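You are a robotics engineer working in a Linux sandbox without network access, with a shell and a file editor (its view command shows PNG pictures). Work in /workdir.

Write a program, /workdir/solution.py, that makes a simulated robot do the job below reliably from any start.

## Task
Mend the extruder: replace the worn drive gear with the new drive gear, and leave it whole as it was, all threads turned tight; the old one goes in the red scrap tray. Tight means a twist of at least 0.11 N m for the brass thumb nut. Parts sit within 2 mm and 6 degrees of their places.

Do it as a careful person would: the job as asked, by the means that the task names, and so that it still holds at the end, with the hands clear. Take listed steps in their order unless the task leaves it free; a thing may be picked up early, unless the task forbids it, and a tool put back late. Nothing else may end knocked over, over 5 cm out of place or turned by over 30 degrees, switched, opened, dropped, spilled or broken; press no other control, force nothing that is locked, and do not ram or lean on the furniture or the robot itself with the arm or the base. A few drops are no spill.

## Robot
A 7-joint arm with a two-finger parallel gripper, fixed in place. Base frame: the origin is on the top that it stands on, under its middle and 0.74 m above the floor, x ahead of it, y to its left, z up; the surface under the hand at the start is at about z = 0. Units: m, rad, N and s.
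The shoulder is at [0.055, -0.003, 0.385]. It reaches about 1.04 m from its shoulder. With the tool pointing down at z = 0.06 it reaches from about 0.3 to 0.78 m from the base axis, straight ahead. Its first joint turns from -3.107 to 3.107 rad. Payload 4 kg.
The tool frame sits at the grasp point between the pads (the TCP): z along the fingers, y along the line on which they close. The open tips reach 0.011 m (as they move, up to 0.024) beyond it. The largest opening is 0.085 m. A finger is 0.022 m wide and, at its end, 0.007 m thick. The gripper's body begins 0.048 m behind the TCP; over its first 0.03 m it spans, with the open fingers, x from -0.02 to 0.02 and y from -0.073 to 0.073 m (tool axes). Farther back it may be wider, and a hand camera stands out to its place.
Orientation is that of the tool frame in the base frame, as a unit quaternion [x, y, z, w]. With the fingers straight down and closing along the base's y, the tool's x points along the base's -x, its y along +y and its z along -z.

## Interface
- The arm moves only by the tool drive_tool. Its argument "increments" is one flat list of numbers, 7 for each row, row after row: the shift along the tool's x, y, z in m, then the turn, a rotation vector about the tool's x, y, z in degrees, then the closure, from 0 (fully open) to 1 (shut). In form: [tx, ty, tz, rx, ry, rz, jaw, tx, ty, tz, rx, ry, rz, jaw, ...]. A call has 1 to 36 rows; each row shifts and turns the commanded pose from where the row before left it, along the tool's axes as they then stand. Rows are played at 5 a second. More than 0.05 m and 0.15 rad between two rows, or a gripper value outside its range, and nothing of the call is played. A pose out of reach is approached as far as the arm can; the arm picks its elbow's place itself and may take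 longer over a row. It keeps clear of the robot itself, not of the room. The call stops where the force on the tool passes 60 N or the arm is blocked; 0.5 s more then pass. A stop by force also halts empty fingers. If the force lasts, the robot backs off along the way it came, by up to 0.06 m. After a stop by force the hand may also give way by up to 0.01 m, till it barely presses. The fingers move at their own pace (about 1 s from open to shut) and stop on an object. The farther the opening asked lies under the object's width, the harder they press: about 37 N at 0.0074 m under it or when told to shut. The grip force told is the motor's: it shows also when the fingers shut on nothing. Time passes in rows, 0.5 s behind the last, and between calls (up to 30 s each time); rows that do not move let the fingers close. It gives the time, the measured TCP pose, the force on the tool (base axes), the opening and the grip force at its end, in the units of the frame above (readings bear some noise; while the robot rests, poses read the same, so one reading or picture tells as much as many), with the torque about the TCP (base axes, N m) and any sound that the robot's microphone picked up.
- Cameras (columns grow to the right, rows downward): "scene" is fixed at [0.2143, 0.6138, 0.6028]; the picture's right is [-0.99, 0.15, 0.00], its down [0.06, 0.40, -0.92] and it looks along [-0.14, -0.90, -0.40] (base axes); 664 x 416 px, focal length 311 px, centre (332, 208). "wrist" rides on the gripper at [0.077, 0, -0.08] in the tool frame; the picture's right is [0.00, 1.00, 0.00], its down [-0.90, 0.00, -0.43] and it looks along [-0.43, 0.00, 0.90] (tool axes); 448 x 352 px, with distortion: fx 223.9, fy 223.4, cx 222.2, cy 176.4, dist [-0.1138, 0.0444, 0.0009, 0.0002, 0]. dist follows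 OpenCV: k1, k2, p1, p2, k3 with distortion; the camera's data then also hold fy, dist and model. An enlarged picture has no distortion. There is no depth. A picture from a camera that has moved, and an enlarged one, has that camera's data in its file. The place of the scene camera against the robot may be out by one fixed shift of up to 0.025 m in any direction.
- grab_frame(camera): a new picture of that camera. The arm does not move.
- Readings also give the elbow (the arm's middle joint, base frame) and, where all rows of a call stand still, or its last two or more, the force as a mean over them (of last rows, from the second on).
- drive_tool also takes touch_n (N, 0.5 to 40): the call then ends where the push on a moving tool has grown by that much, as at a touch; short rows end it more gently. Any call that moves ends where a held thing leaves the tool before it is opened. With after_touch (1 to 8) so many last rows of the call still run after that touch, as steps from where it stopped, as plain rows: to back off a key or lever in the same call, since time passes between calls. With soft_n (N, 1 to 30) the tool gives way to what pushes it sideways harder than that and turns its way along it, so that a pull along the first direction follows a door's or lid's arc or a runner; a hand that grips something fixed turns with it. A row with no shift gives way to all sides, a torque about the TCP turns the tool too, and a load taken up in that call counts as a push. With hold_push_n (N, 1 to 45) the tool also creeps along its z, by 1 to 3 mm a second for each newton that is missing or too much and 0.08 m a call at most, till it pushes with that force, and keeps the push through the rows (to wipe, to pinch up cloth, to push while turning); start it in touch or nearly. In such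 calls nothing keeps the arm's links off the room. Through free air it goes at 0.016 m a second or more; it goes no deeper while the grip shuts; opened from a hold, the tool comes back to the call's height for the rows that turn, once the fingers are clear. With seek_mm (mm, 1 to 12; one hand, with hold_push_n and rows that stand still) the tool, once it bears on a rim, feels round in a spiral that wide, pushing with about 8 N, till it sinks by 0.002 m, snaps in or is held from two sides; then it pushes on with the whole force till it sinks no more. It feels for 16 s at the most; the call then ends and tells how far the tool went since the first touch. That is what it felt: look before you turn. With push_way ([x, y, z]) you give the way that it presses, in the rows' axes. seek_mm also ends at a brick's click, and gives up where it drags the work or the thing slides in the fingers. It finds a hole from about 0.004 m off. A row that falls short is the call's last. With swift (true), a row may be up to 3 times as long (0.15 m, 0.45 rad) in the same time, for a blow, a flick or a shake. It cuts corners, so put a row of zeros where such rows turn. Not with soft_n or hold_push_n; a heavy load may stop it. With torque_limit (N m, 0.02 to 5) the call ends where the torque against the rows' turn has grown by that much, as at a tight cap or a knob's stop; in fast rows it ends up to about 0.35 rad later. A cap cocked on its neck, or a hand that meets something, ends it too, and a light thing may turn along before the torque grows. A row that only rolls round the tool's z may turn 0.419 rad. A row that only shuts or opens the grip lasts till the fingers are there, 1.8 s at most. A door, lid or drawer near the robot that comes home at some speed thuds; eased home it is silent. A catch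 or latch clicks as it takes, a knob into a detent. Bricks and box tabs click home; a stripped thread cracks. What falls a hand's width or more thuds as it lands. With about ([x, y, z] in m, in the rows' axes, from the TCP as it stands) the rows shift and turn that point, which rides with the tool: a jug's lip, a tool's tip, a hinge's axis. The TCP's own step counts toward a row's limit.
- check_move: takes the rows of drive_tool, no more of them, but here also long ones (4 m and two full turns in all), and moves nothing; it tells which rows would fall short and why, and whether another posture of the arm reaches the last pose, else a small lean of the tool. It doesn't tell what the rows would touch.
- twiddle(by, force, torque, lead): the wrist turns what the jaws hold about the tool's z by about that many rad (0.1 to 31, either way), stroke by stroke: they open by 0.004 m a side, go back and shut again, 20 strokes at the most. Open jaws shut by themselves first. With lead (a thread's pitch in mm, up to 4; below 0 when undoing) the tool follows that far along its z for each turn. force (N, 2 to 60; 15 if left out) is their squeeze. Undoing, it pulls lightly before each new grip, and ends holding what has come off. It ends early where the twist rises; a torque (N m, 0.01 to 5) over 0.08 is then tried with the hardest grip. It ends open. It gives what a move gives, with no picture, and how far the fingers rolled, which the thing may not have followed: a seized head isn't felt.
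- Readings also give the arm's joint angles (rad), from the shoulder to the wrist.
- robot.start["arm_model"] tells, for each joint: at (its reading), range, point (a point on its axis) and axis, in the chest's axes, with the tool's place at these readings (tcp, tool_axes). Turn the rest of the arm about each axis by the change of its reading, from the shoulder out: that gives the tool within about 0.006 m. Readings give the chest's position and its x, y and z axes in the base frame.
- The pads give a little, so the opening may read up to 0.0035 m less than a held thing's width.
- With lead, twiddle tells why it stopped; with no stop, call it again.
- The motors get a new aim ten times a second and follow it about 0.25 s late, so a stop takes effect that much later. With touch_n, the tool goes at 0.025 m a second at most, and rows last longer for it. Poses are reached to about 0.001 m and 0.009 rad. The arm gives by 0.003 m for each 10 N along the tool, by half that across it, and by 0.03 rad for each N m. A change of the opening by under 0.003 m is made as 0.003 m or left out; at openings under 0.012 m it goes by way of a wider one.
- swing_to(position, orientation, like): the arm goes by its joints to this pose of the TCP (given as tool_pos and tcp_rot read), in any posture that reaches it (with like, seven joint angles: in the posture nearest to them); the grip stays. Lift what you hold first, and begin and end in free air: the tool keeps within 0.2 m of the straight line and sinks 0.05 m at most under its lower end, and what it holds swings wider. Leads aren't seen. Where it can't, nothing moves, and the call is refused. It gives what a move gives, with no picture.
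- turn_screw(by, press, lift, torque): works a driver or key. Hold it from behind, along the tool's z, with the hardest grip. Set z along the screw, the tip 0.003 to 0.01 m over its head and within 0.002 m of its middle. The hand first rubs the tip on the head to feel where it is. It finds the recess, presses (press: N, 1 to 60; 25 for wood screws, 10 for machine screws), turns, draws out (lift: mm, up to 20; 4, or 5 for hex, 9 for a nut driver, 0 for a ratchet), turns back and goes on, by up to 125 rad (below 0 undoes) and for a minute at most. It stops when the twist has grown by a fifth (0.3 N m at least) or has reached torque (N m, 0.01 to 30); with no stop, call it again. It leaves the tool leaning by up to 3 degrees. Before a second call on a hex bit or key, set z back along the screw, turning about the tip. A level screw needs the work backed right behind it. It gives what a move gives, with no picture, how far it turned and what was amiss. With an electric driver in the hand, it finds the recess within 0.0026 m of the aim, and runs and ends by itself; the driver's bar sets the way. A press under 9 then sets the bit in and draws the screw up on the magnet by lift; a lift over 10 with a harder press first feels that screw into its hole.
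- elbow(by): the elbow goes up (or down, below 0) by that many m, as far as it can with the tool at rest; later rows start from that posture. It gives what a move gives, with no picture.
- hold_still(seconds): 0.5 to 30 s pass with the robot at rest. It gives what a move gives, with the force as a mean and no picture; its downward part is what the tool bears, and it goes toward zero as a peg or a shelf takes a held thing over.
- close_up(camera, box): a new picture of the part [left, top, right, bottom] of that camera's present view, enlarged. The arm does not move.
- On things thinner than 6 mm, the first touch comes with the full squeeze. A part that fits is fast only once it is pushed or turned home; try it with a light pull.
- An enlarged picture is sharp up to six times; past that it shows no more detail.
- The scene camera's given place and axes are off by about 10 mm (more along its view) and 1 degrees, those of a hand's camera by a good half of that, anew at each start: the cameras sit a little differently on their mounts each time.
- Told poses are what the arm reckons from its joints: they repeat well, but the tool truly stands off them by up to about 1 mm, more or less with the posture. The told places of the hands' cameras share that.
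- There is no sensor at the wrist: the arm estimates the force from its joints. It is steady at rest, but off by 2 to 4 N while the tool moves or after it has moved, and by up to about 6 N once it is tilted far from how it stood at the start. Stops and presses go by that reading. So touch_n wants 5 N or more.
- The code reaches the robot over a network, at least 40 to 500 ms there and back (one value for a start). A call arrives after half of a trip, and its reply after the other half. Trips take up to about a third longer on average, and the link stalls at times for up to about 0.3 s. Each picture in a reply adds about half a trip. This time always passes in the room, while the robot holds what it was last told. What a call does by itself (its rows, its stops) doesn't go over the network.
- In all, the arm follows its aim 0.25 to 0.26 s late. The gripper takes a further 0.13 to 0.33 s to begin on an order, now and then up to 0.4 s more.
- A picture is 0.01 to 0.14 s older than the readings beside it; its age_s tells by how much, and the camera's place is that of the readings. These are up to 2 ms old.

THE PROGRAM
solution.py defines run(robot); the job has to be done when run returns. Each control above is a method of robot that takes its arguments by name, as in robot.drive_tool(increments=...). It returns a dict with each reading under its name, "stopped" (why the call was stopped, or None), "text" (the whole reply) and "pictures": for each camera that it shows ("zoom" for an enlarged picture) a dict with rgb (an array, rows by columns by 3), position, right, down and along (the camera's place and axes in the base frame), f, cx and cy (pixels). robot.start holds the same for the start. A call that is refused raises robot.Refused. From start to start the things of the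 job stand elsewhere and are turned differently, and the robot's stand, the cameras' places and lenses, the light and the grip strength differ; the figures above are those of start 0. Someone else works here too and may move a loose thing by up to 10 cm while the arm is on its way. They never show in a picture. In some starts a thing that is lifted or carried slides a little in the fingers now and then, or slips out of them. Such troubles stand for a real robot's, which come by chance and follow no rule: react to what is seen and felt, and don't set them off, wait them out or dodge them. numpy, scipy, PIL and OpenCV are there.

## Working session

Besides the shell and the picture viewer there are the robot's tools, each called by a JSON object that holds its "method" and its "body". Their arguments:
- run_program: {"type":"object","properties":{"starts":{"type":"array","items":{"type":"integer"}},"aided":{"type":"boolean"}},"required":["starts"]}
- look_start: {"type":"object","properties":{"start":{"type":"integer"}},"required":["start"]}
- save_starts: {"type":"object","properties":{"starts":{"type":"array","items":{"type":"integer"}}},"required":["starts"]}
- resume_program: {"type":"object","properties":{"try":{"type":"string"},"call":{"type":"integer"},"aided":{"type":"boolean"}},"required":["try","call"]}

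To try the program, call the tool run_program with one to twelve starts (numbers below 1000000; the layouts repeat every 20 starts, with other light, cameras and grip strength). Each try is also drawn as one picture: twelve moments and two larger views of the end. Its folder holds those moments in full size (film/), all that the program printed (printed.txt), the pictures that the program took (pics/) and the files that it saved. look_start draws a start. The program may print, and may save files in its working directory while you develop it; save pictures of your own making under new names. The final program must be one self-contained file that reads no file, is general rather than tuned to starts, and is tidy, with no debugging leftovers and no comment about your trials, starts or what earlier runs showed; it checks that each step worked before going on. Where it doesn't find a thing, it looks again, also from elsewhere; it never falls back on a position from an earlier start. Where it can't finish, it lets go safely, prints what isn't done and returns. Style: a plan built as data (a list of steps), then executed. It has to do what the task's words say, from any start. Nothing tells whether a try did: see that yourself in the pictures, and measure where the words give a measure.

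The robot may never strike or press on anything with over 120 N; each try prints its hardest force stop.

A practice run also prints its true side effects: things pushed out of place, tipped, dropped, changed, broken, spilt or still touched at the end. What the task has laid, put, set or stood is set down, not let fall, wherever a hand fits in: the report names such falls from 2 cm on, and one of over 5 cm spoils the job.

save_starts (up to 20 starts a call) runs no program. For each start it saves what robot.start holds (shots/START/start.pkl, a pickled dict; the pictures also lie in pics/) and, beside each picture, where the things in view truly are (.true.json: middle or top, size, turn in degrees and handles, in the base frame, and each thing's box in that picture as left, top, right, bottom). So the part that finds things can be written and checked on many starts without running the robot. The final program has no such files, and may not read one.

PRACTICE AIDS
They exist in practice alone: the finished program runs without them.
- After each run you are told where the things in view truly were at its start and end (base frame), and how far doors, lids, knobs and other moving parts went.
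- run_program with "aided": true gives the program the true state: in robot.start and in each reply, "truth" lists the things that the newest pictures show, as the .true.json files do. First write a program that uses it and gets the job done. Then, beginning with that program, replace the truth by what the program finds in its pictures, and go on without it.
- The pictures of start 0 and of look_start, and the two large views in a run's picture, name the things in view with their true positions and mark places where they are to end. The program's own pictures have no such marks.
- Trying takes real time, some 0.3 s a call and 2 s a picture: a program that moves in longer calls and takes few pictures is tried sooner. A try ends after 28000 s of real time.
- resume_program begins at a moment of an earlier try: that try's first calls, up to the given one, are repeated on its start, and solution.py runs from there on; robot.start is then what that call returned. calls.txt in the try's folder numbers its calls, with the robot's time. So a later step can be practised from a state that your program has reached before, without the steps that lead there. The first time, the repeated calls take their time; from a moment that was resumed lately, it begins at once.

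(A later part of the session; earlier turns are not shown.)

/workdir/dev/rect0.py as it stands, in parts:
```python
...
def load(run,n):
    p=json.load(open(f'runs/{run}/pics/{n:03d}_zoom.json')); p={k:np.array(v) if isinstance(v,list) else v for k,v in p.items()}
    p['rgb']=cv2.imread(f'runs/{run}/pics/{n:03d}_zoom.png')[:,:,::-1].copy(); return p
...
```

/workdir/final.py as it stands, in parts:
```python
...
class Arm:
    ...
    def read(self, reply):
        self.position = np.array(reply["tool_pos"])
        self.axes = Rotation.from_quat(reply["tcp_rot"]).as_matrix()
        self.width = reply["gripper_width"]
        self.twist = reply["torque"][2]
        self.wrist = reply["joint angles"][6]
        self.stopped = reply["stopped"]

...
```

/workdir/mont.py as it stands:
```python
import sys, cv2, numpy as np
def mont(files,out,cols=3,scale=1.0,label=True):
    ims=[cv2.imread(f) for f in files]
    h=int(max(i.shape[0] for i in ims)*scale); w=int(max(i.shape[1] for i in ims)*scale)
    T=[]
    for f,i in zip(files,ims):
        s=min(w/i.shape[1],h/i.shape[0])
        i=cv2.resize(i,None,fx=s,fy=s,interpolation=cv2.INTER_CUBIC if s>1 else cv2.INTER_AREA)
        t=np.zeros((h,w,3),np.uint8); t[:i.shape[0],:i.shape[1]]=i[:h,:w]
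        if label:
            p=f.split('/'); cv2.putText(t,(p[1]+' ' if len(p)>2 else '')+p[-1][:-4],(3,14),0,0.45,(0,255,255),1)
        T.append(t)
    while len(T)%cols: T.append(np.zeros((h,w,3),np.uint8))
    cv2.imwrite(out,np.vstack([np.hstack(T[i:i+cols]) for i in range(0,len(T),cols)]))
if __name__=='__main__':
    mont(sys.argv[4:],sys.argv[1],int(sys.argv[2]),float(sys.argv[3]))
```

```bash
cd /workdir && ls runs/013_start4/pics | tail -40 | tr '\n' ' '; sed -n 547,640p runs/013_start4/log.txt | cut -c1-200
```

```text
365_zoom.json 365_zoom.png 368_wrist.json 368_wrist.png 369_zoom.json 369_zoom.png 370_zoom.json 370_zoom.png 373_wrist.json 373_wrist.png 374_zoom.json 374_zoom.png 377_wrist.json 377_wrist.png 378_zoom.json 378_zoom.png 381_wrist.json 381_wrist.png 382_zoom.json 382_zoom.png 383_zoom.json 383_zoom.png 384_zoom.json 384_zoom.png 385_zoom.json 385_zoom.png 386_zoom.json 386_zoom.png 389_wrist.json 389_wrist.png 390_zoom.json 390_zoom.png 394_wrist.json 394_wrist.png 395_zoom.json 395_zoom.png 396_zoom.json 396_zoom.png 397_zoom.json 397_zoom.png  326  609.2   > find(front nut)
 326  609.2    > stand_back((0,-0.09,0.22,215))
 327  611.1     ~drive 5  p=[  0.7 -89.7 220.1] y=215.1 F=[-1.3, -0.1, 0.6] Tz=-0.08 w=60.8 g=0.0 j3=0.06 
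 328  611.9     ~swing 0  p=[ -0.4 -89.7 219.8] y=214.9 F=[-1.8, -0.4, -0.2] Tz=0.03 w=60.8 g=0.1 j3=0.06 
 329  611.9     frame new(0,0,62) sink(0,0,75) fan(-1,0,85) nut(-17,-135,19/90) nut(15,16,94) worn(-139,-111,18) tray(-140,-111,20)
 329  611.9    = stand_back -> . 
 329  611.9    > spot_part(front nut, .)
 330  611.9        search NUT <[ -19.2 -136.9   -0.5] 64.3 s0.29> true nut [ -17.3 -135.5   19. ] yaw 171 tilt 90
 330  611.9     = look_on_bench(front nut, <[ -16.6 -134.     9. ] 67.8 s0.00>, 0.012) -> None 
 331  611.9        search NUT <[ 172.9 -101.3   11.3] 73.1 s0.17> true nut [ -17.3 -135.5   19. ] yaw 171 tilt 90
 331  611.9     = look_on_bench(front nut, <[ 180.3 -100.2    9. ] 67.8 s0.00>, 0.012) -> None 
 331  611.9    = spot_part -> False 
 331  611.9    > stand_back((0.04,-0.1,0.24,270))
 332  615.0     ~drive 7  p=[  39.6 -100.2  240.5] y=270.2 F=[-0.6, -0.3, 0.4] Tz=-0.06 w=60.8 g=0.0 j3=-0.18 
 333  616.5     ~swing 0  p=[ 39.9 -99.8 240.3] y=270.1 F=[-0.9, 0.1, -0.4] Tz=-0.18 w=60.8 g=0.0 j3=0.12 
 334  616.5     frame new(0,0,62) sink(0,0,75) fan(-1,0,85) nut(-17,-135,19/90) nut(15,16,94) worn(-139,-111,18) tray(-140,-111,20)
 334  616.5    = stand_back -> . 
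 334  616.5    > spot_part(front nut, .)
 335  616.5        search NUT <[ -13.3 -136.     2.9] 66.5 s0.32> true nut [ -17.3 -135.5   19. ] yaw 171 tilt 90
 335  616.5     = look_on_bench(front nut, <[ -17.1 -134.7    9. ] 67.8 s0.00>, 0.012) -> None 
 335  616.5    = spot_part -> False 
 335  616.5    > stand_back((-0.08,-0.1,0.24,180))
 336  620.0     ~drive 12  p=[ -79.8 -100.3  240.2] y=180.1 F=[-1.4, 0.1, 0.2] Tz=-0.09 w=60.8 g=0.1 j3=0.50 
 337  621.3     ~swing 0  p=[ -80.  -100.1  239.5] y=180.2 F=[-1.0, -0.5, 0.8] Tz=0.01 w=60.8 g=0.0 j3=0.29 
 338  621.3     frame new(0,0,62) sink(0,0,75) fan(-1,0,85) nut(-17,-135,19/90) nut(15,16,94) worn(-139,-111,18) tray(-140,-111,20)
 338  621.3    = stand_back -> . 
 338  621.3    > spot_part(front nut, .)
 339  621.3        search NUT <[ -21.6 -131.5   16.5] 78.1 s0.30> true nut [ -17.3 -135.5   19. ] yaw 171 tilt 90
 339  621.3     = look_on_bench(front nut, <[ -15.9 -133.5    9. ] 67.8 s0.00>, 0.012) -> None 
 339  621.3    = spot_part -> False 
 339  621.3    > stand_back((0.1,-0.08,0.24,240))
 340  624.1     ~drive 8  p=[100.4 -79.5 240.8] y=240.2 F=[-1.6, 0.7, 0.4] Tz=-0.1 w=60.8 g=0.2 j3=0.00 
 341  625.0     ~swing 0  p=[ 99.7 -79.6 240.3] y=240.1 F=[-1.9, 0.8, 1.3] Tz=-0.03 w=60.8 g=0.0 j3=-0.03 
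 342  625.0     frame new(0,0,62) sink(0,0,75) fan(-1,0,85) nut(-17,-135,19/90) nut(15,16,94) worn(-139,-111,18) tray(-140,-111,20)
 342  625.0    = stand_back -> . 
 342  625.0    > spot_part(front nut, .)
 343  625.0        search NUT <[ -12.3 -132.5    7. ] 65.0 s0.28> true nut [ -17.3 -135.5   19. ] yaw 171 tilt 90
 343  625.0     = look_on_bench(front nut, <[ -14.8 -134.2    9. ] 67.8 s0.00>, 0.012) -> None 
 344  625.0        search NUT <[98.2 94.  13.5] 80.0 s0.19> true nut [15.5 15.6 94. ] yaw 174 tilt 0
 344  625.0     = look_on_bench(front nut, <[ 97.2 104.5   9. ] 67.8 s0.00>, 0.012) -> None 
 345  625.0        search NUT <[194.8 130.5   6.2] 65.6 s0.23> true nut [15.5 15.6 94. ] yaw 174 tilt 0
 345  625.0     = look_on_bench(front nut, <[189.9 132.3   9. ] 67.8 s0.00>, 0.012) -> None 
 346  625.0        search NUT <[285.5  -0.7  -0.4] 70.4 s0.20> true nut [15.5 15.6 94. ] yaw 174 tilt 0
 346  625.0     = look_on_bench(front nut, <[288.6  -1.6   9. ] 67.8 s0.00>, 0.012) -> None 
 347  625.0        search NUT <[297.8  24.9   9.6] 67.8 s0.13> true nut [15.5 15.6 94. ] yaw 174 tilt 0
 347  625.0     = look_on_bench(front nut, <[296.5  24.    9. ] 67.8 s0.00>, 0.012) -> None 
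 347  625.0    = spot_part -> False 
 347  625.0    > stand_back((-0.05,-0.06,0.32,300))
 348  629.8     ~drive 8  p=[-50.2 -59.4 320.1] y=300.0 F=[-0.4, 0.1, -0.2] Tz=-0.11 w=60.8 g=0.0 j3=-0.29 
 349  631.3     ~swing 0  p=[-49.6 -60.6 320.6] y=299.8 F=[-0.5, 0.7, 1.7] Tz=-0.15 w=60.8 g=0.0 j3=0.04 
 350  631.3     frame new(0,0,62) sink(0,0,75) fan(-1,0,85) nut(-17,-135,19/90) nut(15,16,94) worn(-139,-111,18) tray(-140,-111,20)
 350  631.3    = stand_back -> . 
 350  631.3    > spot_part(front nut, .)
 351  631.3        search NUT <[ -12.9 -132.4   23.6] 64.1 s0.28> true nut [ -17.3 -135.5   19. ] yaw 171 tilt 90
 351  631.3     = look_on_bench(front nut, <[ -15.8 -132.     9. ] 67.8 s0.00>, 0.012) -> None 
 351  631.3     = look_on_bench(front nut, <[286.1 295.5   9. ] 67.8 s0.00>, 0.012) -> None 
 351  631.3    = spot_part -> False 
 351  631.3    > stand_back((0,-0.12,0.32,170))
 352  634.3     ~drive 9  p=[-50.1 -59.8 320.1] y=234.7 F=[-2.1, 1.3, 1.7] Tz=-0.09 w=60.8 g=0.1 j3=0.32 
 353  636.8     ~drive 9  p=[   0.3 -120.3  319.8] y=170.0 F=[-1.9, 0.5, -0.1] Tz=-0.09 w=60.8 g=0.0 j3=0.56 
 354  638.2     ~swing 0  p=[  -0.2 -119.9  320. ] y=170.0 F=[-1.8, 0.3, -0.2] Tz=-0.02 w=60.8 g=0.1 j3=0.31 
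 355  638.2     frame new(0,0,62) sink(0,0,75) fan(-1,0,85) nut(-17,-135,19/90) nut(15,16,94) worn(-139,-111,18) tray(-140,-111,20)
 355  638.2    = stand_back -> . 
 355  638.2    > spot_part(front nut, .)
 356  638.2        search NUT <[ -16.8 -132.8    8.3] 62.4 s0.26> true nut [ -17.3 -135.5   19. ] yaw 171 tilt 90
 356  638.2     = look_on_bench(front nut, <[ -16.5 -133.6    9. ] 67.8 s0.00>, 0.012) -> None 
 357  638.2        search NUT <[39.1 43.6 17.4] 78.3 s0.37> true new [-0.5 -0.4 62. ] yaw -41 tilt 0
 357  638.2     = look_on_bench(front nut, <[44.5 50.3  9. ] 67.8 s0.00>, 0.012) -> None 
 358  638.2        search NUT <[351.2 299.8 -38.3] 65.1 s0.28> true nut [15.5 15.6 94. ] yaw 174 tilt 0
 358  638.2     = look_on_bench(front nut, <[295.3 262.3   9. ] 67.8 s0.00>, 0.012) -> None 
 358  638.2    = spot_part -> False 
 358  638.2   ! find Unfinished('the front nut was not found')
 358  638.2  ! trace Unfinished('the front nut was not found')
 358  638.2  > withdraw()
 359  641.0   ~drive 4  p=[  0.1 -79.7 250.2] y=170.0 F=[-0.8, 0.7, 1.7] Tz=-0.03 w=60.8 g=0.0 j3=0.30 
```

```bash
cd /workdir && for s in 0 2 5; do echo == $s; grep -E "> screw_on|> unscrew|nut_top\(|twist_nut\(|> strokes|= on_seat\((front|rear)|comes_off ->|= on_seat\(fan" runs/013_start$s/log.txt | grep -v nut_top | sed -E 's/ +/ /g; s/= on_seat\((front|rear) nut, [0-9.]+\) ->//; s/true nut//; s/tilt 0//' | awk '{ $2=""; printf "%s |", $0 } END {print ""}' | sed -E 's/\| [0-9]+  = twist_nut/ /g' | fold -w 220; done
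```

```text
== 0
40  > unscrew(front nut) |46  <[-15.5 -15.4 93.1] 5.4 s1.00> [-16.3 -15.9 93. ] yaw 0 |46  > strokes(12, 1) |54  <[-15.4 -15.3 96.7] -1.1 s1.07> [-16.3 -14.9 97. ] yaw -79 |60  = comes_off -> False |60  > strokes(2, 1) |
63  <[-15.4 -15.2 97.3] -1.2 s1.05> [-16.3 -14.9 97. ] yaw -151 |69  = comes_off -> False |69  > strokes(2, 1) |72  <[-15.4 -15.2 97.3] -3.1 s1.03> [-16.3 -14.9 98. ] yaw 136 |75  = comes_off -> True |86  > unscrew(rear 
nut) |92  <[15.6 15.7 93.5] 5.7 s1.04> [15.6 16.2 93. ] yaw 0 |92  > strokes(12, 1) |100  <[15.5 15.7 96.8] 4.2 s1.02> [14.6 16.2 97. ] yaw -74 |106  = comes_off -> False |106  > strokes(2, 1) |109  <[15.5 15.6 97. ] -13
.4 s1.10> [14.6 16.2 97. ] yaw -145 |115  = comes_off -> False |115  > strokes(2, 1) |118  <[15.4 15.3 97.4] 2.8 s0.98> [14.6 15.2 98. ] yaw 141 |121  = comes_off -> True |134  = on_seat(fan, 0.002) -> <[ 0. -0.2 84.3] 0
.0 s1.36> true fan [-0.4 0.2 85. ] yaw 0 |253  = on_seat(fan, 0.002) -> <[-0. 0. 83.5] -0.2 s1.31> true fan [-1.4 0.2 85. ] yaw 0 |277  <[15.5 15.6 97.4] 6.0 s1.32> [14.6 16.2 98. ] yaw 162 |277  > screw_on(rear nut) |28
3  <[15.6 15.7 97.3] 5.8 s0.94> [14.6 16.2 98. ] yaw 162 |283  > strokes(4, -1, 0.0015) |287  <[15.6 15.7 96.2] -9.6 s1.02> [14.6 16.2 97. ] yaw -51 |287  > strokes(4, -1, 0.0015) |291  <[15.6 15.7 94.9] 9.6 s1.10> [14.6
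 16.2 95. ] yaw 94 |291  > strokes(2, -1, 0.0015) |294  <[15.6 15.8 94.6] 10.9 s1.07> [14.6 16.2 95. ] yaw 167 |294  > strokes(1, -1, 0.0015) |297  <[15.6 15.7 94.2] 11.3 s1.10> [14.6 16.2 95. ] yaw 24 |299  = twist_nut(
6) -> 0.03 |301  = twist_nut(6) -> -0.02 |303  = twist_nut(6) -> -0.01 |305  = twist_nut(6) -> 0.18 |307  = twist_nut(1) -> 0.14 |309  <[15.5 15.6 92.9] 4.9 s1.06> [15.6 16.2 94. ] yaw 179 |334  <[-15.5 -15.5 97.4] -4.9 
s1.17> [-16.3 -14.9 98. ] yaw 151 |334  > screw_on(front nut) |340  <[-15.5 -15.4 97.3] 12.2 s1.02> [-16.3 -14.9 98. ] yaw 151 |340  > strokes(4, -1, 0.0015) |344  <[-15.4 -15.3 96.5] 11.5 s1.05> [-16.3 -14.9 97. ] yaw -
66 |344  > strokes(4, -1, 0.0015) |348  <[-15.5 -15.4 95.3] -6.3 s1.08> [-16.3 -14.9 95. ] yaw 78 |348  > strokes(4, -1, 0.0015) |352  <[-15.5 -15.5 94.2] 11.7 s1.07> [-16.3 -14.9 94. ] yaw -138 |352  > strokes(1, -1, 0.
0015) |355  <[-15.4 -15.3 94.2] -4.8 s1.03> [-16.3 -14.9 94. ] yaw 80 |355  > strokes(1, -1, 0.0015) |358  <[-15.4 -15.2 93.5] 12.9 s1.02> [-16.3 -14.9 94. ] yaw -65 |360  = twist_nut(6) -> -0.05 |362  = twist_nut(6) -> 
0.11 |364  = twist_nut(6) -> -0.08 |366  = twist_nut(6) -> -0.05 |368  = twist_nut(6) -> -0.08 |370  = twist_nut(6) -> -0.1 |372  = twist_nut(6) -> 0.04 |374  = twist_nut(6) -> 0.04 |376  = twist_nut(6) -> -0.1 |378  = t
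wist_nut(6) -> -0.16 |380  = twist_nut(6) -> -0.19 |382  = twist_nut(6) -> 0.04 |384  = twist_nut(6) -> -0.01 |386  = twist_nut(6) -> 0.02 |
== 2
32  > unscrew(front nut) |38  <[-15.5 -15.5 93. ] -12.4 s0.97> [-14.8 -17.1 93. ] yaw -0 |38  > strokes(12, 1) |46  <[-15.6 -15.7 96.2] -9.6 s0.97> [-13.8 -16.1 97. ] yaw -69 |52  = comes_off -> False |52  > strokes(2, 1
) |55  <[-15.6 -15.6 96.8] -7.7 s0.97> [-13.8 -16.1 97. ] yaw -139 |61  = comes_off -> False |61  > strokes(2, 1) |64  <[-15.6 -15.8 96.7] 4.1 s0.91> [-14.8 -16.1 98. ] yaw 160 |67  = comes_off -> True |78  > unscrew(rea
r nut) |84  <[15.6 15.7 93. ] 5.9 s1.01> [17.3 14.8 93. ] yaw -0 |84  > strokes(12, 1) |92  <[15.6 15.6 96.3] 4.7 s1.05> [17.3 14.8 97. ] yaw -73 |98  = comes_off -> False |98  > strokes(2, 1) |101  <[15.5 15.6 96.9] -12
.2 s1.07> [17.3 14.8 97. ] yaw -144 |107  = comes_off -> False |107  > strokes(2, 1) |110  <[15.4 15.3 96.6] -5.6 s1.06> [16.3 13.8 98. ] yaw 151 |113  = comes_off -> True |126  = on_seat(fan, 0.002) -> <[-0. -0.1 84.6] 
0.0 s1.30> true fan [ 1.3 -1.1 85. ] yaw -0 |246  = on_seat(fan, 0.002) -> <[-0. -0.3 84.6] 0.0 s1.28> true fan [ 1.3 -1.1 85. ] yaw -0 |271  <[15.5 15.5 97.4] -5.2 s1.02> [17.3 14.8 98. ] yaw 169 |271  > screw_on(rear n
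ut) |277  <[15.6 15.6 97.1] -5.3 s1.05> [17.3 14.8 98. ] yaw 169 |277  > strokes(4, -1, 0.0015) |281  <[15.5 15.6 95.9] 13.9 s1.08> [17.3 14.8 97. ] yaw -46 |281  > strokes(4, -1, 0.0015) |285  <[15.6 15.6 95. ] -2.4 s1.
12> [17.3 14.8 95. ] yaw 100 |285  > strokes(4, -1, 0.0015) |289  <[15.6 15.7 93.7] 0.8 s1.11> [17.3 14.8 94. ] yaw -113 |291  = twist_nut(6) -> -0.06 |293  = twist_nut(6) -> 0 |295  = twist_nut(6) -> 0.13 |297  = twist_
nut(1) -> 0.21 |299  <[15.6 15.7 93.1] -8.9 s1.05> [17.3 14.8 94. ] yaw -177 |324  <[-15.5 -15.3 97.4] 1.0 s1.14> [-13.8 -16.1 98. ] yaw 175 |324  > screw_on(front nut) |330  <[-15.4 -15.3 97.2] 0.6 s0.94> [-13.8 -16.1 9
8. ] yaw 175 |330  > strokes(4, -1, 0.0015) |334  <[-15.5 -15.5 96.2] 7.0 s0.93> [-13.8 -16.1 97. ] yaw -35 |334  > strokes(4, -1, 0.0015) |338  <[-15.5 -15.5 94.9] -7.5 s0.97> [-13.8 -16.1 95. ] yaw 113 |338  > strokes(
4, -1, 0.0015) |342  <[-15.6 -15.7 93.9] -7.2 s1.03> [-13.8 -16.1 94. ] yaw -103 |344  = twist_nut(6) -> 0 |346  = twist_nut(6) -> -0.04 |348  = twist_nut(6) -> 0.06 |350  = twist_nut(6) -> -0.07 |352  = twist_nut(6) -> 
-0.12 |354  = twist_nut(6) -> -0.01 |356  = twist_nut(6) -> 0.05 |358  = twist_nut(6) -> 0.05 |360  = twist_nut(6) -> 0.05 |362  = twist_nut(6) -> -0.04 |364  = twist_nut(6) -> -0.09 |366  = twist_nut(6) -> 0.11 |368  = 
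twist_nut(6) -> 0.05 |370  = twist_nut(6) -> 0.15 |
== 5
33  > unscrew(front nut) |39  <[-15.5 -15.3 93.2] 5.8 s1.02> [-15.5 -15.2 93. ] yaw 0 |39  > strokes(12, 1) |47  <[-15.5 -15.4 96.3] 4.4 s1.15> [-15.5 -15.2 97. ] yaw -73 |53  = comes_off -> False |53  > strokes(2, 1) |5
6  <[-15.5 -15.4 97. ] -12.1 s1.14> [-15.5 -15.2 97. ] yaw -144 |62  = comes_off -> False |62  > strokes(2, 1) |65  <[-15.4 -15.2 97.1] 11.6 s1.07> [-15.5 -15.2 98. ] yaw 150 |68  = comes_off -> True |79  > unscrew(rear 
nut) |85  <[15.6 15.8 92.9] 5.7 s1.14> [15.4 15.9 93. ] yaw 0 |85  > strokes(12, 1) |93  <[15.6 15.8 96.2] -14.5 s1.12> [15.4 15.9 97. ] yaw -74 |99  = comes_off -> False |99  > strokes(2, 1) |102  <[15.6 15.8 96.8] 4.4 
s1.13> [15.4 15.9 97. ] yaw -145 |108  = comes_off -> False |108  > strokes(2, 1) |111  <[15.5 15.6 96.9] -13.1 s1.11> [15.4 15.9 98. ] yaw 143 |114  = comes_off -> True |127  = on_seat(fan, 0.002) -> <[-0. 0.1 84. ] 0.1
 s1.43> true fan [ 0.5 -0.2 85. ] yaw 0 |245  = on_seat(fan, 0.002) -> <[ 0. -0.3 83.4] -0.1 s1.41> true fan [ 0.5 -0.2 85. ] yaw 0 |269  <[15.5 15.8 97.1] -10.1 s1.30> [15.4 15.9 98. ] yaw 164 |269  > screw_on(rear nut)
 |275  <[15.6 15.8 96.8] -10.2 s1.07> [15.4 15.9 98. ] yaw 164 |275  > strokes(4, -1, 0.0015) |279  <[15.6 15.7 95.9] -10.1 s1.07> [15.4 15.9 97. ] yaw -52 |279  > strokes(4, -1, 0.0015) |283  <[15.6 15.9 95.1] 7.4 s1.19
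> [15.4 15.9 95. ] yaw 92 |283  > strokes(4, -1, 0.0015) |287  <[15.5 15.5 93.9] -8.1 s1.16> [15.4 15.9 94. ] yaw -122 |289  = twist_nut(6) -> 0.04 |291  = twist_nut(6) -> -0.01 |293  = twist_nut(6) -> 0.24 |295  = twist
_nut(1) -> 0.17 |297  <[15.5 15.5 93. ] 5.0 s1.12> [15.4 15.9 94. ] yaw 179 |322  <[-15.5 -15.3 97.3] -9.6 s1.19> [-15.5 -15.2 98. ] yaw 164 |322  > screw_on(front nut) |328  <[-15.4 -15.3 97. ] 7.9 s1.07> [-15.5 -15.2 9
8. ] yaw 164 |328  > strokes(4, -1, 0.0015) |332  <[-15.4 -15.3 96.2] 8.2 s1.12> [-15.5 -15.2 97. ] yaw -51 |332  > strokes(4, -1, 0.0015) |336  <[-15.4 -15.3 95.1] -9.6 s1.14> [-15.5 -15.2 95. ] yaw 93 |336  > strokes(4
, -1, 0.0015) |340  <[-15.4 -15.3 93.6] 10.3 s1.10> [-15.5 -15.2 94. ] yaw -121 |342  = twist_nut(6) -> 0.08 |344  = twist_nut(6) -> -0.05 |346  = twist_nut(6) -> -0.03 |348  = twist_nut(6) -> 0 |350  = twist_nut(6) -> 0
.13 |352  = twist_nut(1) -> 0.18 |354  <[-15.4 -15.3 92.9] 1.1 s1.03> [-15.5 -15.2 94. ] yaw 175 |357  = on_seat(fan, 0.0015) -> <[ 0. -0.2 85.1] -0.1 s1.20> true fan [ 1.5 -0.2 85. ] yaw 0 |358  <[-15.5 -15.5 93.2] 1.3 
s1.26> [-15.5 -15.2 94. ] yaw 175 |359  <[15.5 15.4 92.9] -8.3 s1.11> [15.4 15.9 94. ] yaw -176 |
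```

```bash
cd /workdir && python3 mont.py pics/m.png 3 1.0 runs/013_start4/pics/365_zoom.png runs/013_start4/pics/369_zoom.png runs/013_start4/pics/374_zoom.png runs/013_start4/pics/378_zoom.png runs/013_start4/pics/382_zoom.png runs/013_start4/pics/390_zoom.png
```

```text
(no output)
```

View /workdir/pics/m.png

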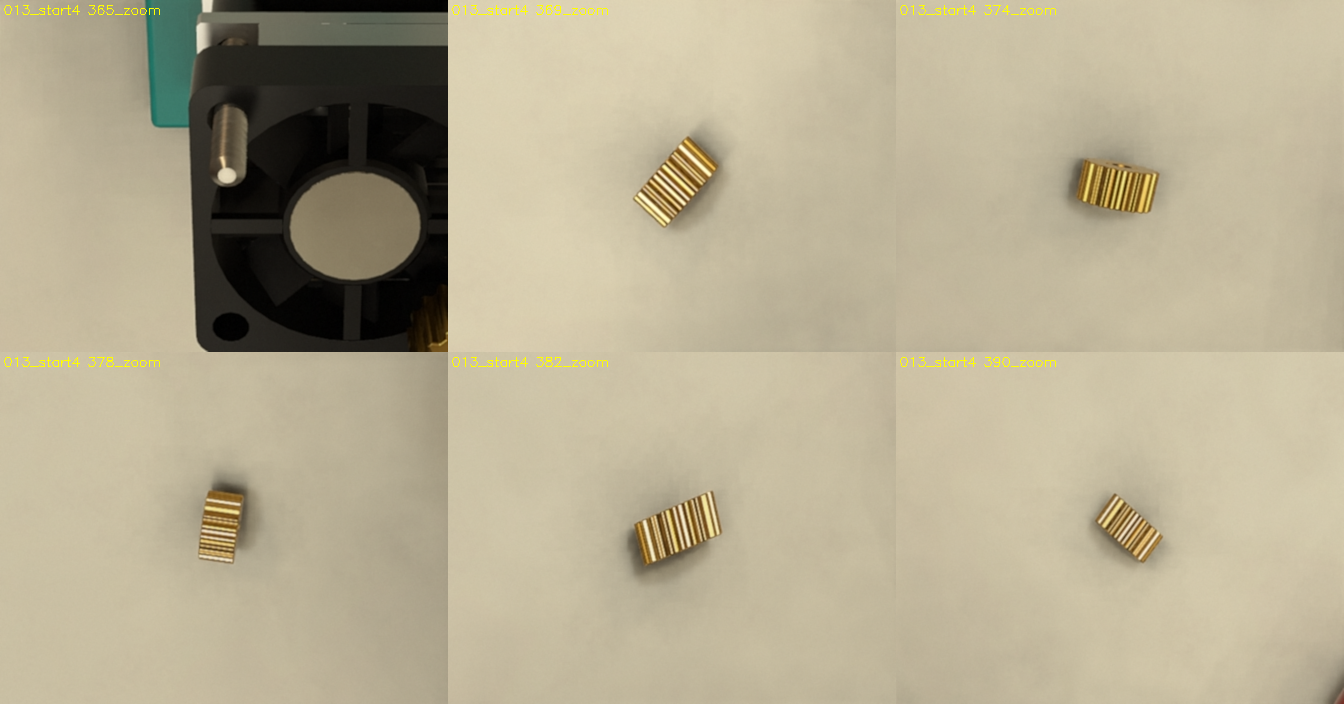

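```bash
cd /workdir && cat > dev/nutyaw.py <<'E'
import pickle,sys,numpy as np
for d in sys.argv[1:]:
    F=pickle.load(open(d+'/fits.pkl','rb')); print('==',d)
    last={}; out={'F':[],'R':[]}
    for f in F:
        o,y=f['E']
        if o is None: continue
        R=np.array([[np.cos(y),np.sin(y)],[-np.sin(y),np.cos(y)]])
        for n,c,yaw,tl in f['truth']:
            if n!='nut':continue
            p=R@(c[:2]-o[:2])*1000
            if c[2]<0.09 or c[2]>0.0955: continue
            k='F' if p[0]<0 else 'R'
            v=round((yaw-np.degrees(y)+180)%360-180)
            if last.get(k)!=v: out[k].append(f"{f['n']}:{v}")
            last[k]=v
    for k in out: print(k,' '.join(out[k]))
E
python3 dev/nutyaw.py runs/013_start{0,1,2,3,4,5,10,17}; grep -E "twist_nut\(" -B2 runs/013_start5/log.txt | cut -c1-140
```

```text
== runs/013_start0
F 21:0 348:78 352:-138 355:80 358:-65
R 21:0 291:94 294:167 297:24 309:179
== runs/013_start1
F 13:1 21:0 353:90 357:-123
R 13:1 21:0 283:87 287:15 290:-129 314:159 357:160
== runs/013_start2
F 13:0 338:113 342:-103
R 13:0 285:100 289:-113 299:-177 338:-176
== runs/013_start3
F 12:0 391:88 394:159 397:15 409:178
R 12:0 333:37 337:-34 351:120 391:121 394:122 397:123
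== runs/013_start4
F 14:0
R 14:0 285:92 289:-121 305:174
== runs/013_start5
F 14:0 336:93 340:-121 354:175
R 14:0 283:92 287:-122 297:179 357:-176
== runs/013_start10
F 14:0 364:39 368:-175 380:125
R 14:0 296:78 300:9 303:-134 325:158
== runs/013_start17
F 21:0
R 21:0 316:91 320:-124 330:178
 288  562.4     ~drive 15  p=[ 15.6  15.7 109.4] y=159.9 F=[-0.3, -1.8, -2.3] Tz=0.16 w=17.8 g=44.9 j3=0.34 
 289  564.5     ~drive 2  p=[ 15.5  15.4 110. ] y=159.9 F=[-0.9, 0.0, -0.1] Tz=0.12 w=24.8 g=0.0 j3=0.35 
 289  564.5    = twist_nut(6) -> 0.04 
 290  570.5     ~drive 15  p=[ 15.5  15.7 109.8] y=160.0 F=[-0.5, 0.4, 0.1] Tz=0.2 w=17.8 g=45.0 j3=0.33 
 291  571.9     ~drive 2  p=[ 15.5  15.6 109.8] y=160.2 F=[-0.5, 0.2, -0.7] Tz=0.21 w=24.8 g=0.1 j3=0.33 
 291  571.9    = twist_nut(6) -> -0.01 
 292  577.9     ~drive 15  p=[ 15.6  15.5 109.7] y=160.2 F=[-0.7, -0.6, 0.1] Tz=0.36 w=17.5 g=44.9 j3=0.34 
 293  579.7     ~drive 2  p=[ 15.7  15.5 109.7] y=160.2 F=[0.1, -0.4, 0.2] Tz=0.12 w=25.5 g=0.0 j3=0.35 
 293  579.7    = twist_nut(6) -> 0.24 
 294  582.5     ~drive 5  p=[ 15.8  15.5 110. ] y=160.4 F=[-0.8, 0.7, 0.0] Tz=0.36 w=17.5 g=44.8 j3=0.35 
 295  584.0     ~drive 2  p=[ 15.8  15.5 110. ] y=159.9 F=[-0.4, -0.3, -0.2] Tz=0.19 w=25.5 g=0.0 j3=0.35 
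 295  584.0    = twist_nut(1) -> 0.17 
--
 341  704.3     ~drive 15  p=[-14.6 -15.5 109.6] y=160.0 F=[-1.6, 3.3, 0.2] Tz=0.16 w=17.8 g=45.3 j3=0.34 
 342  705.5     ~drive 2  p=[-15.5 -15.7 110.1] y=160.0 F=[0.1, 0.9, -0.4] Tz=0.08 w=24.8 g=0.1 j3=0.34 
 342  705.5    = twist_nut(6) -> 0.08 
 343  711.5     ~drive 15  p=[-14.4 -15.6 110. ] y=160.1 F=[-2.0, 3.4, 1.5] Tz=0.06 w=17.8 g=44.0 j3=0.28 
 344  712.9     ~drive 2  p=[-15.5 -15.5 109.8] y=160.0 F=[-0.7, -0.1, 0.0] Tz=0.11 w=24.8 g=0.1 j3=0.29 
 344  712.9    = twist_nut(6) -> -0.05 
 345  718.9     ~drive 15  p=[-16.  -14.9 109.8] y=160.2 F=[-1.5, 0.2, 0.9] Tz=0.26 w=17.5 g=45.0 j3=0.28 
 346  720.3     ~drive 2  p=[-15.3 -15.7 110.7] y=160.2 F=[0.0, -0.1, 0.2] Tz=0.29 w=25.5 g=0.1 j3=0.28 
 346  720.3    = twist_nut(6) -> -0.03 
 347  726.3     ~drive 15  p=[-15.9 -15.  109.8] y=160.0 F=[-0.7, 0.8, 1.2] Tz=0.26 w=17.1 g=44.7 j3=0.28 
 348  727.5     ~drive 2  p=[-15.9 -15.  109.7] y=160.0 F=[0.0, 0.3, 0.0] Tz=0.26 w=25.5 g=0.0 j3=0.28 
 348  727.5    = twist_nut(6) -> 0 
 349  733.3     ~drive 15  p=[-15.3 -15.2 109.7] y=160.1 F=[-0.1, 1.1, -0.5] Tz=0.15 w=17.1 g=44.4 j3=0.26 
 350  734.5     ~drive 2  p=[-15.3 -15.2 109.6] y=160.1 F=[0.6, 0.5, -0.3] Tz=0.02 w=25.5 g=0.0 j3=0.26 
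 350  734.5    = twist_nut(6) -> 0.13 
 351  737.3     ~drive 5  p=[-15.7 -15.2 110. ] y=160.2 F=[-1.2, -1.0, -0.7] Tz=0.32 w=17.1 g=44.6 j3=0.20 
 352  738.7     ~drive 2  p=[-15.7 -15.2 109.9] y=160.2 F=[-1.1, -0.5, -0.7] Tz=0.14 w=25.5 g=0.0 j3=0.20 
 352  738.7    = twist_nut(1) -> 0.18 
```

```bash
cd /workdir && for d in runs/013_start*; do echo -n "$d "; grep " mount " $d/log.txt | python3 -c "
import sys,re,numpy as np
l=sys.stdin.read(); v=[float(x) for x in re.findall(r'-?\d+\.?\d*',l.split('mount')[1])]
o=np.array(v[6:8]);y=np.radians(v[9]);R=np.array([[np.cos(y),np.sin(y)],[-np.sin(y),np.cos(y)]]);print(o,round(v[9]),R@-o)"; done; grep -h "heard" runs/013_start*/log.txt | grep -o "heard[^']*" | sort | uniq -c; grep -h -A3 "check_move\|twiddle" runs/0*/printed.txt | head -20 | cut -c1-250; python3 -c "
import json;d=json.load(open('shots/0/pics/000_scene.true.json'));
for t in (d if isinstance(d,list) else d['things']): print({k:v for k,v in t.items() if k!='box'})" | cut -c1-260
```

```text
runs/013_start0 [ 282.2 -429.6] 90 [429.38098494 282.53313039]
runs/013_start1 [316.6 149.9] 225 [ 330.30536279 -116.63591776]
runs/013_start10 [428.9 282.1] 180 [429.02131654 281.91546597]
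runs/013_start17 [ 281.9 -429.8] 90 [429.03544969 283.06224211]
runs/013_start2 [ 331.3 -119.1] 180 [ 330.98462382 -119.97365875]
runs/013_start3 [430.1 282.9] 180 [430.3840358  282.46770033]
runs/013_start4 [429.5 281.6] 180 [429.0687415  282.25666523]
runs/013_start5 [ 331.8 -430.5] 90 [429.80407856 332.70098294]
      2 heard: thud
[twiddle{'by': -6.28, 'lead': -0.7, 'force': 30}] t=61.0 p=[ 0.2978 -0.4449  0.1107]  F=[1.5, 0.1, -0.8] T=[0.12, 0.5, -0.08] w=0.0281 gf=0.1 None ['mean force: [1.48, 0.03, -0.84]', 'fingers rolled: -6.283', 'strokes: 4']
[-1.475, 0.96, -0.668, 1.63, 0.756, 0.826, 2.039]
[{'name': 'brass thumb nut', 'centre': [0.297, -0.446, 0.09], 'size': [0.018, 0.018, 0.009], 'yaw': 89.0, 'tilt': 0, 'foot_top_z': [0.085, 0.094]}, {'name': 'brass thumb nut', 'centre': [0.266, -0.414, 0.089], 'size': [0.018, 0.018, 0.009], 'yaw': 90
[twiddle{'by': -6.28, 'lead': -0.7, 'force': 30}] t=98.6 p=[ 0.2978 -0.4454  0.1112]  F=[0.9, -0.5, 0.5] T=[0.06, 0.27, 0.07] w=0.0281 gf=0.1 None ['mean force: [0.93, -0.46, 0.56]', 'fingers rolled: -6.283', 'strokes: 3']
[-1.433, 0.934, -0.588, 1.625, 0.668, 0.796, 2.098]
[{'name': 'brass thumb nut', 'centre': [0.297, -0.446, 0.09], 'size': [0.018, 0.018, 0.009], 'yaw': 89.0, 'tilt': 0, 'foot_top_z': [0.086, 0.095]}, {'name': 'brass thumb nut', 'centre': [0.266, -0.414, 0.089], 'size': [0.018, 0.018, 0.009], 'yaw': 90
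[twiddle{'by': -6.28, 'lead': -0.7, 'force': 30}] t=136.3 p=[ 0.2979 -0.4455  0.1121]  F=[-0.3, -0.6, -0.2] T=[0.25, 0.13, 0.07] w=0.0281 gf=0.1 None ['mean force: [-0.22, -0.59, -0.16]', 'fingers rolled: -6.283', 'strokes: 3']
[-1.401, 0.92, -0.541, 1.618, 0.618, 0.791, 2.129]
[{'name': 'brass thumb nut', 'centre': [0.297, -0.446, 0.091], 'size': [0.018, 0.018, 0.009], 'yaw': 89.0, 'tilt': 0, 'foot_top_z': [0.087, 0.096]}, {'name': 'brass thumb nut', 'centre': [0.266, -0.414, 0.089], 'size': [0.018, 0.018, 0.009], 'yaw': 9
--
[twiddle{'by': -12.56, 'lead': -0.8, 'force': 30}] t=206.5 p=[ 0.298  -0.4453  0.1139]  F=[1.4, -0.4, 0.2] T=[0.12, 0.23, 0.23] w=0.0281 gf=0.1 None ['mean force: [1.41, -0.37, 0.19]', 'fingers rolled: -12.566', 'strokes: 5']
[-1.367, 0.906, -0.49, 1.613, 0.567, 0.787, 2.147]
{'name': 'brass thumb nut', 'centre': [0.297, -0.446, 0.092], 'size': [0.018, 0.018, 0.009], 'yaw': 86.0, 'tilt': 0, 'foot_top_z': [0.088, 0.097]}
[twiddle{'by': -12.56, 'lead': -0.8, 'force': 30}] t=243.1 p=[ 0.2981 -0.446   0.1195]  F=[0.2, 0.4, -0.2] T=[-0.03, 0.18, 0.08] w=0.0179 gf=36.8 it has come off its thread and is still held ['fingers rolled: -7.156', 'strokes: 3', 'stopped: it has c
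[-1.468, 0.956, -0.688, 1.609, 0.766, 0.878, 2.868]
{'name': 'brass thumb nut', 'centre': [0.297, -0.446, 0.098], 'size': [0.018, 0.018, 0.009], 'yaw': 135.0, 'tilt': 1, 'foot_top_z': [0.094, 0.103]}
{'name': 'new drive gear', 'centre': [0.348, -0.345, 0.007], 'size': [0.014, 0.013, 0.014], 'yaw': 75.0, 'tilt': 0, 'foot_top_z': [0.0, 0.014]}
{'name': 'extruder heat sink', 'centre': [0.282, -0.43, 0.069], 'size': [0.04, 0.04, 0.011], 'yaw': 90.0, 'tilt': 0, 'foot_top_z': [0.064, 0.075]}
{'name': 'extruder fan', 'centre': [0.282, -0.43, 0.079], 'size': [0.04, 0.04, 0.01], 'yaw': 90.0, 'tilt': 0, 'foot_top_z': [0.074, 0.084]}
{'name': 'brass thumb nut', 'centre': [0.298, -0.446, 0.089], 'size': [0.018, 0.018, 0.009], 'yaw': 90.0, 'tilt': 0, 'foot_top_z': [0.084, 0.093]}
{'name': 'brass thumb nut', 'centre': [0.266, -0.414, 0.089], 'size': [0.018, 0.018, 0.009], 'yaw': 90.0, 'tilt': 0, 'foot_top_z': [0.084, 0.093]}
{'name': 'red scrap tray', 'top': [0.392, -0.57, 0.004], 'size': [0.082, 0.062], 'yaw': 90.0}
{'name': 'leaflet', 'centre': [0.105, -0.35, 0.133], 'size': [0.42, 0.193, 0.265], 'yaw': 91.0, 'tilt': 0, 'foot_top_z': [0.0, 0.265]}
{'name': 'red scrap tray', 'centre': [0.392, -0.57, 0.01], 'size': [0.09, 0.07, 0.02], 'yaw': 90.0, 'tilt': 0, 'foot_top_z': [0.0, 0.02]}
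{'name': 'nozzle case', 'centre': [0.377, -0.725, 0.025], 'size': [0.028, 0.028, 0.05], 'yaw': 90.0, 'tilt': 0, 'foot_top_z': [0.0, 0.05]}
{'name': 'nozzle wire case', 'centre': [0.442, -0.75, 0.031], 'size': [0.052, 0.018, 0.062], 'yaw': 90.0, 'tilt': 0, 'foot_top_z': [0.0, 0.062]}
```

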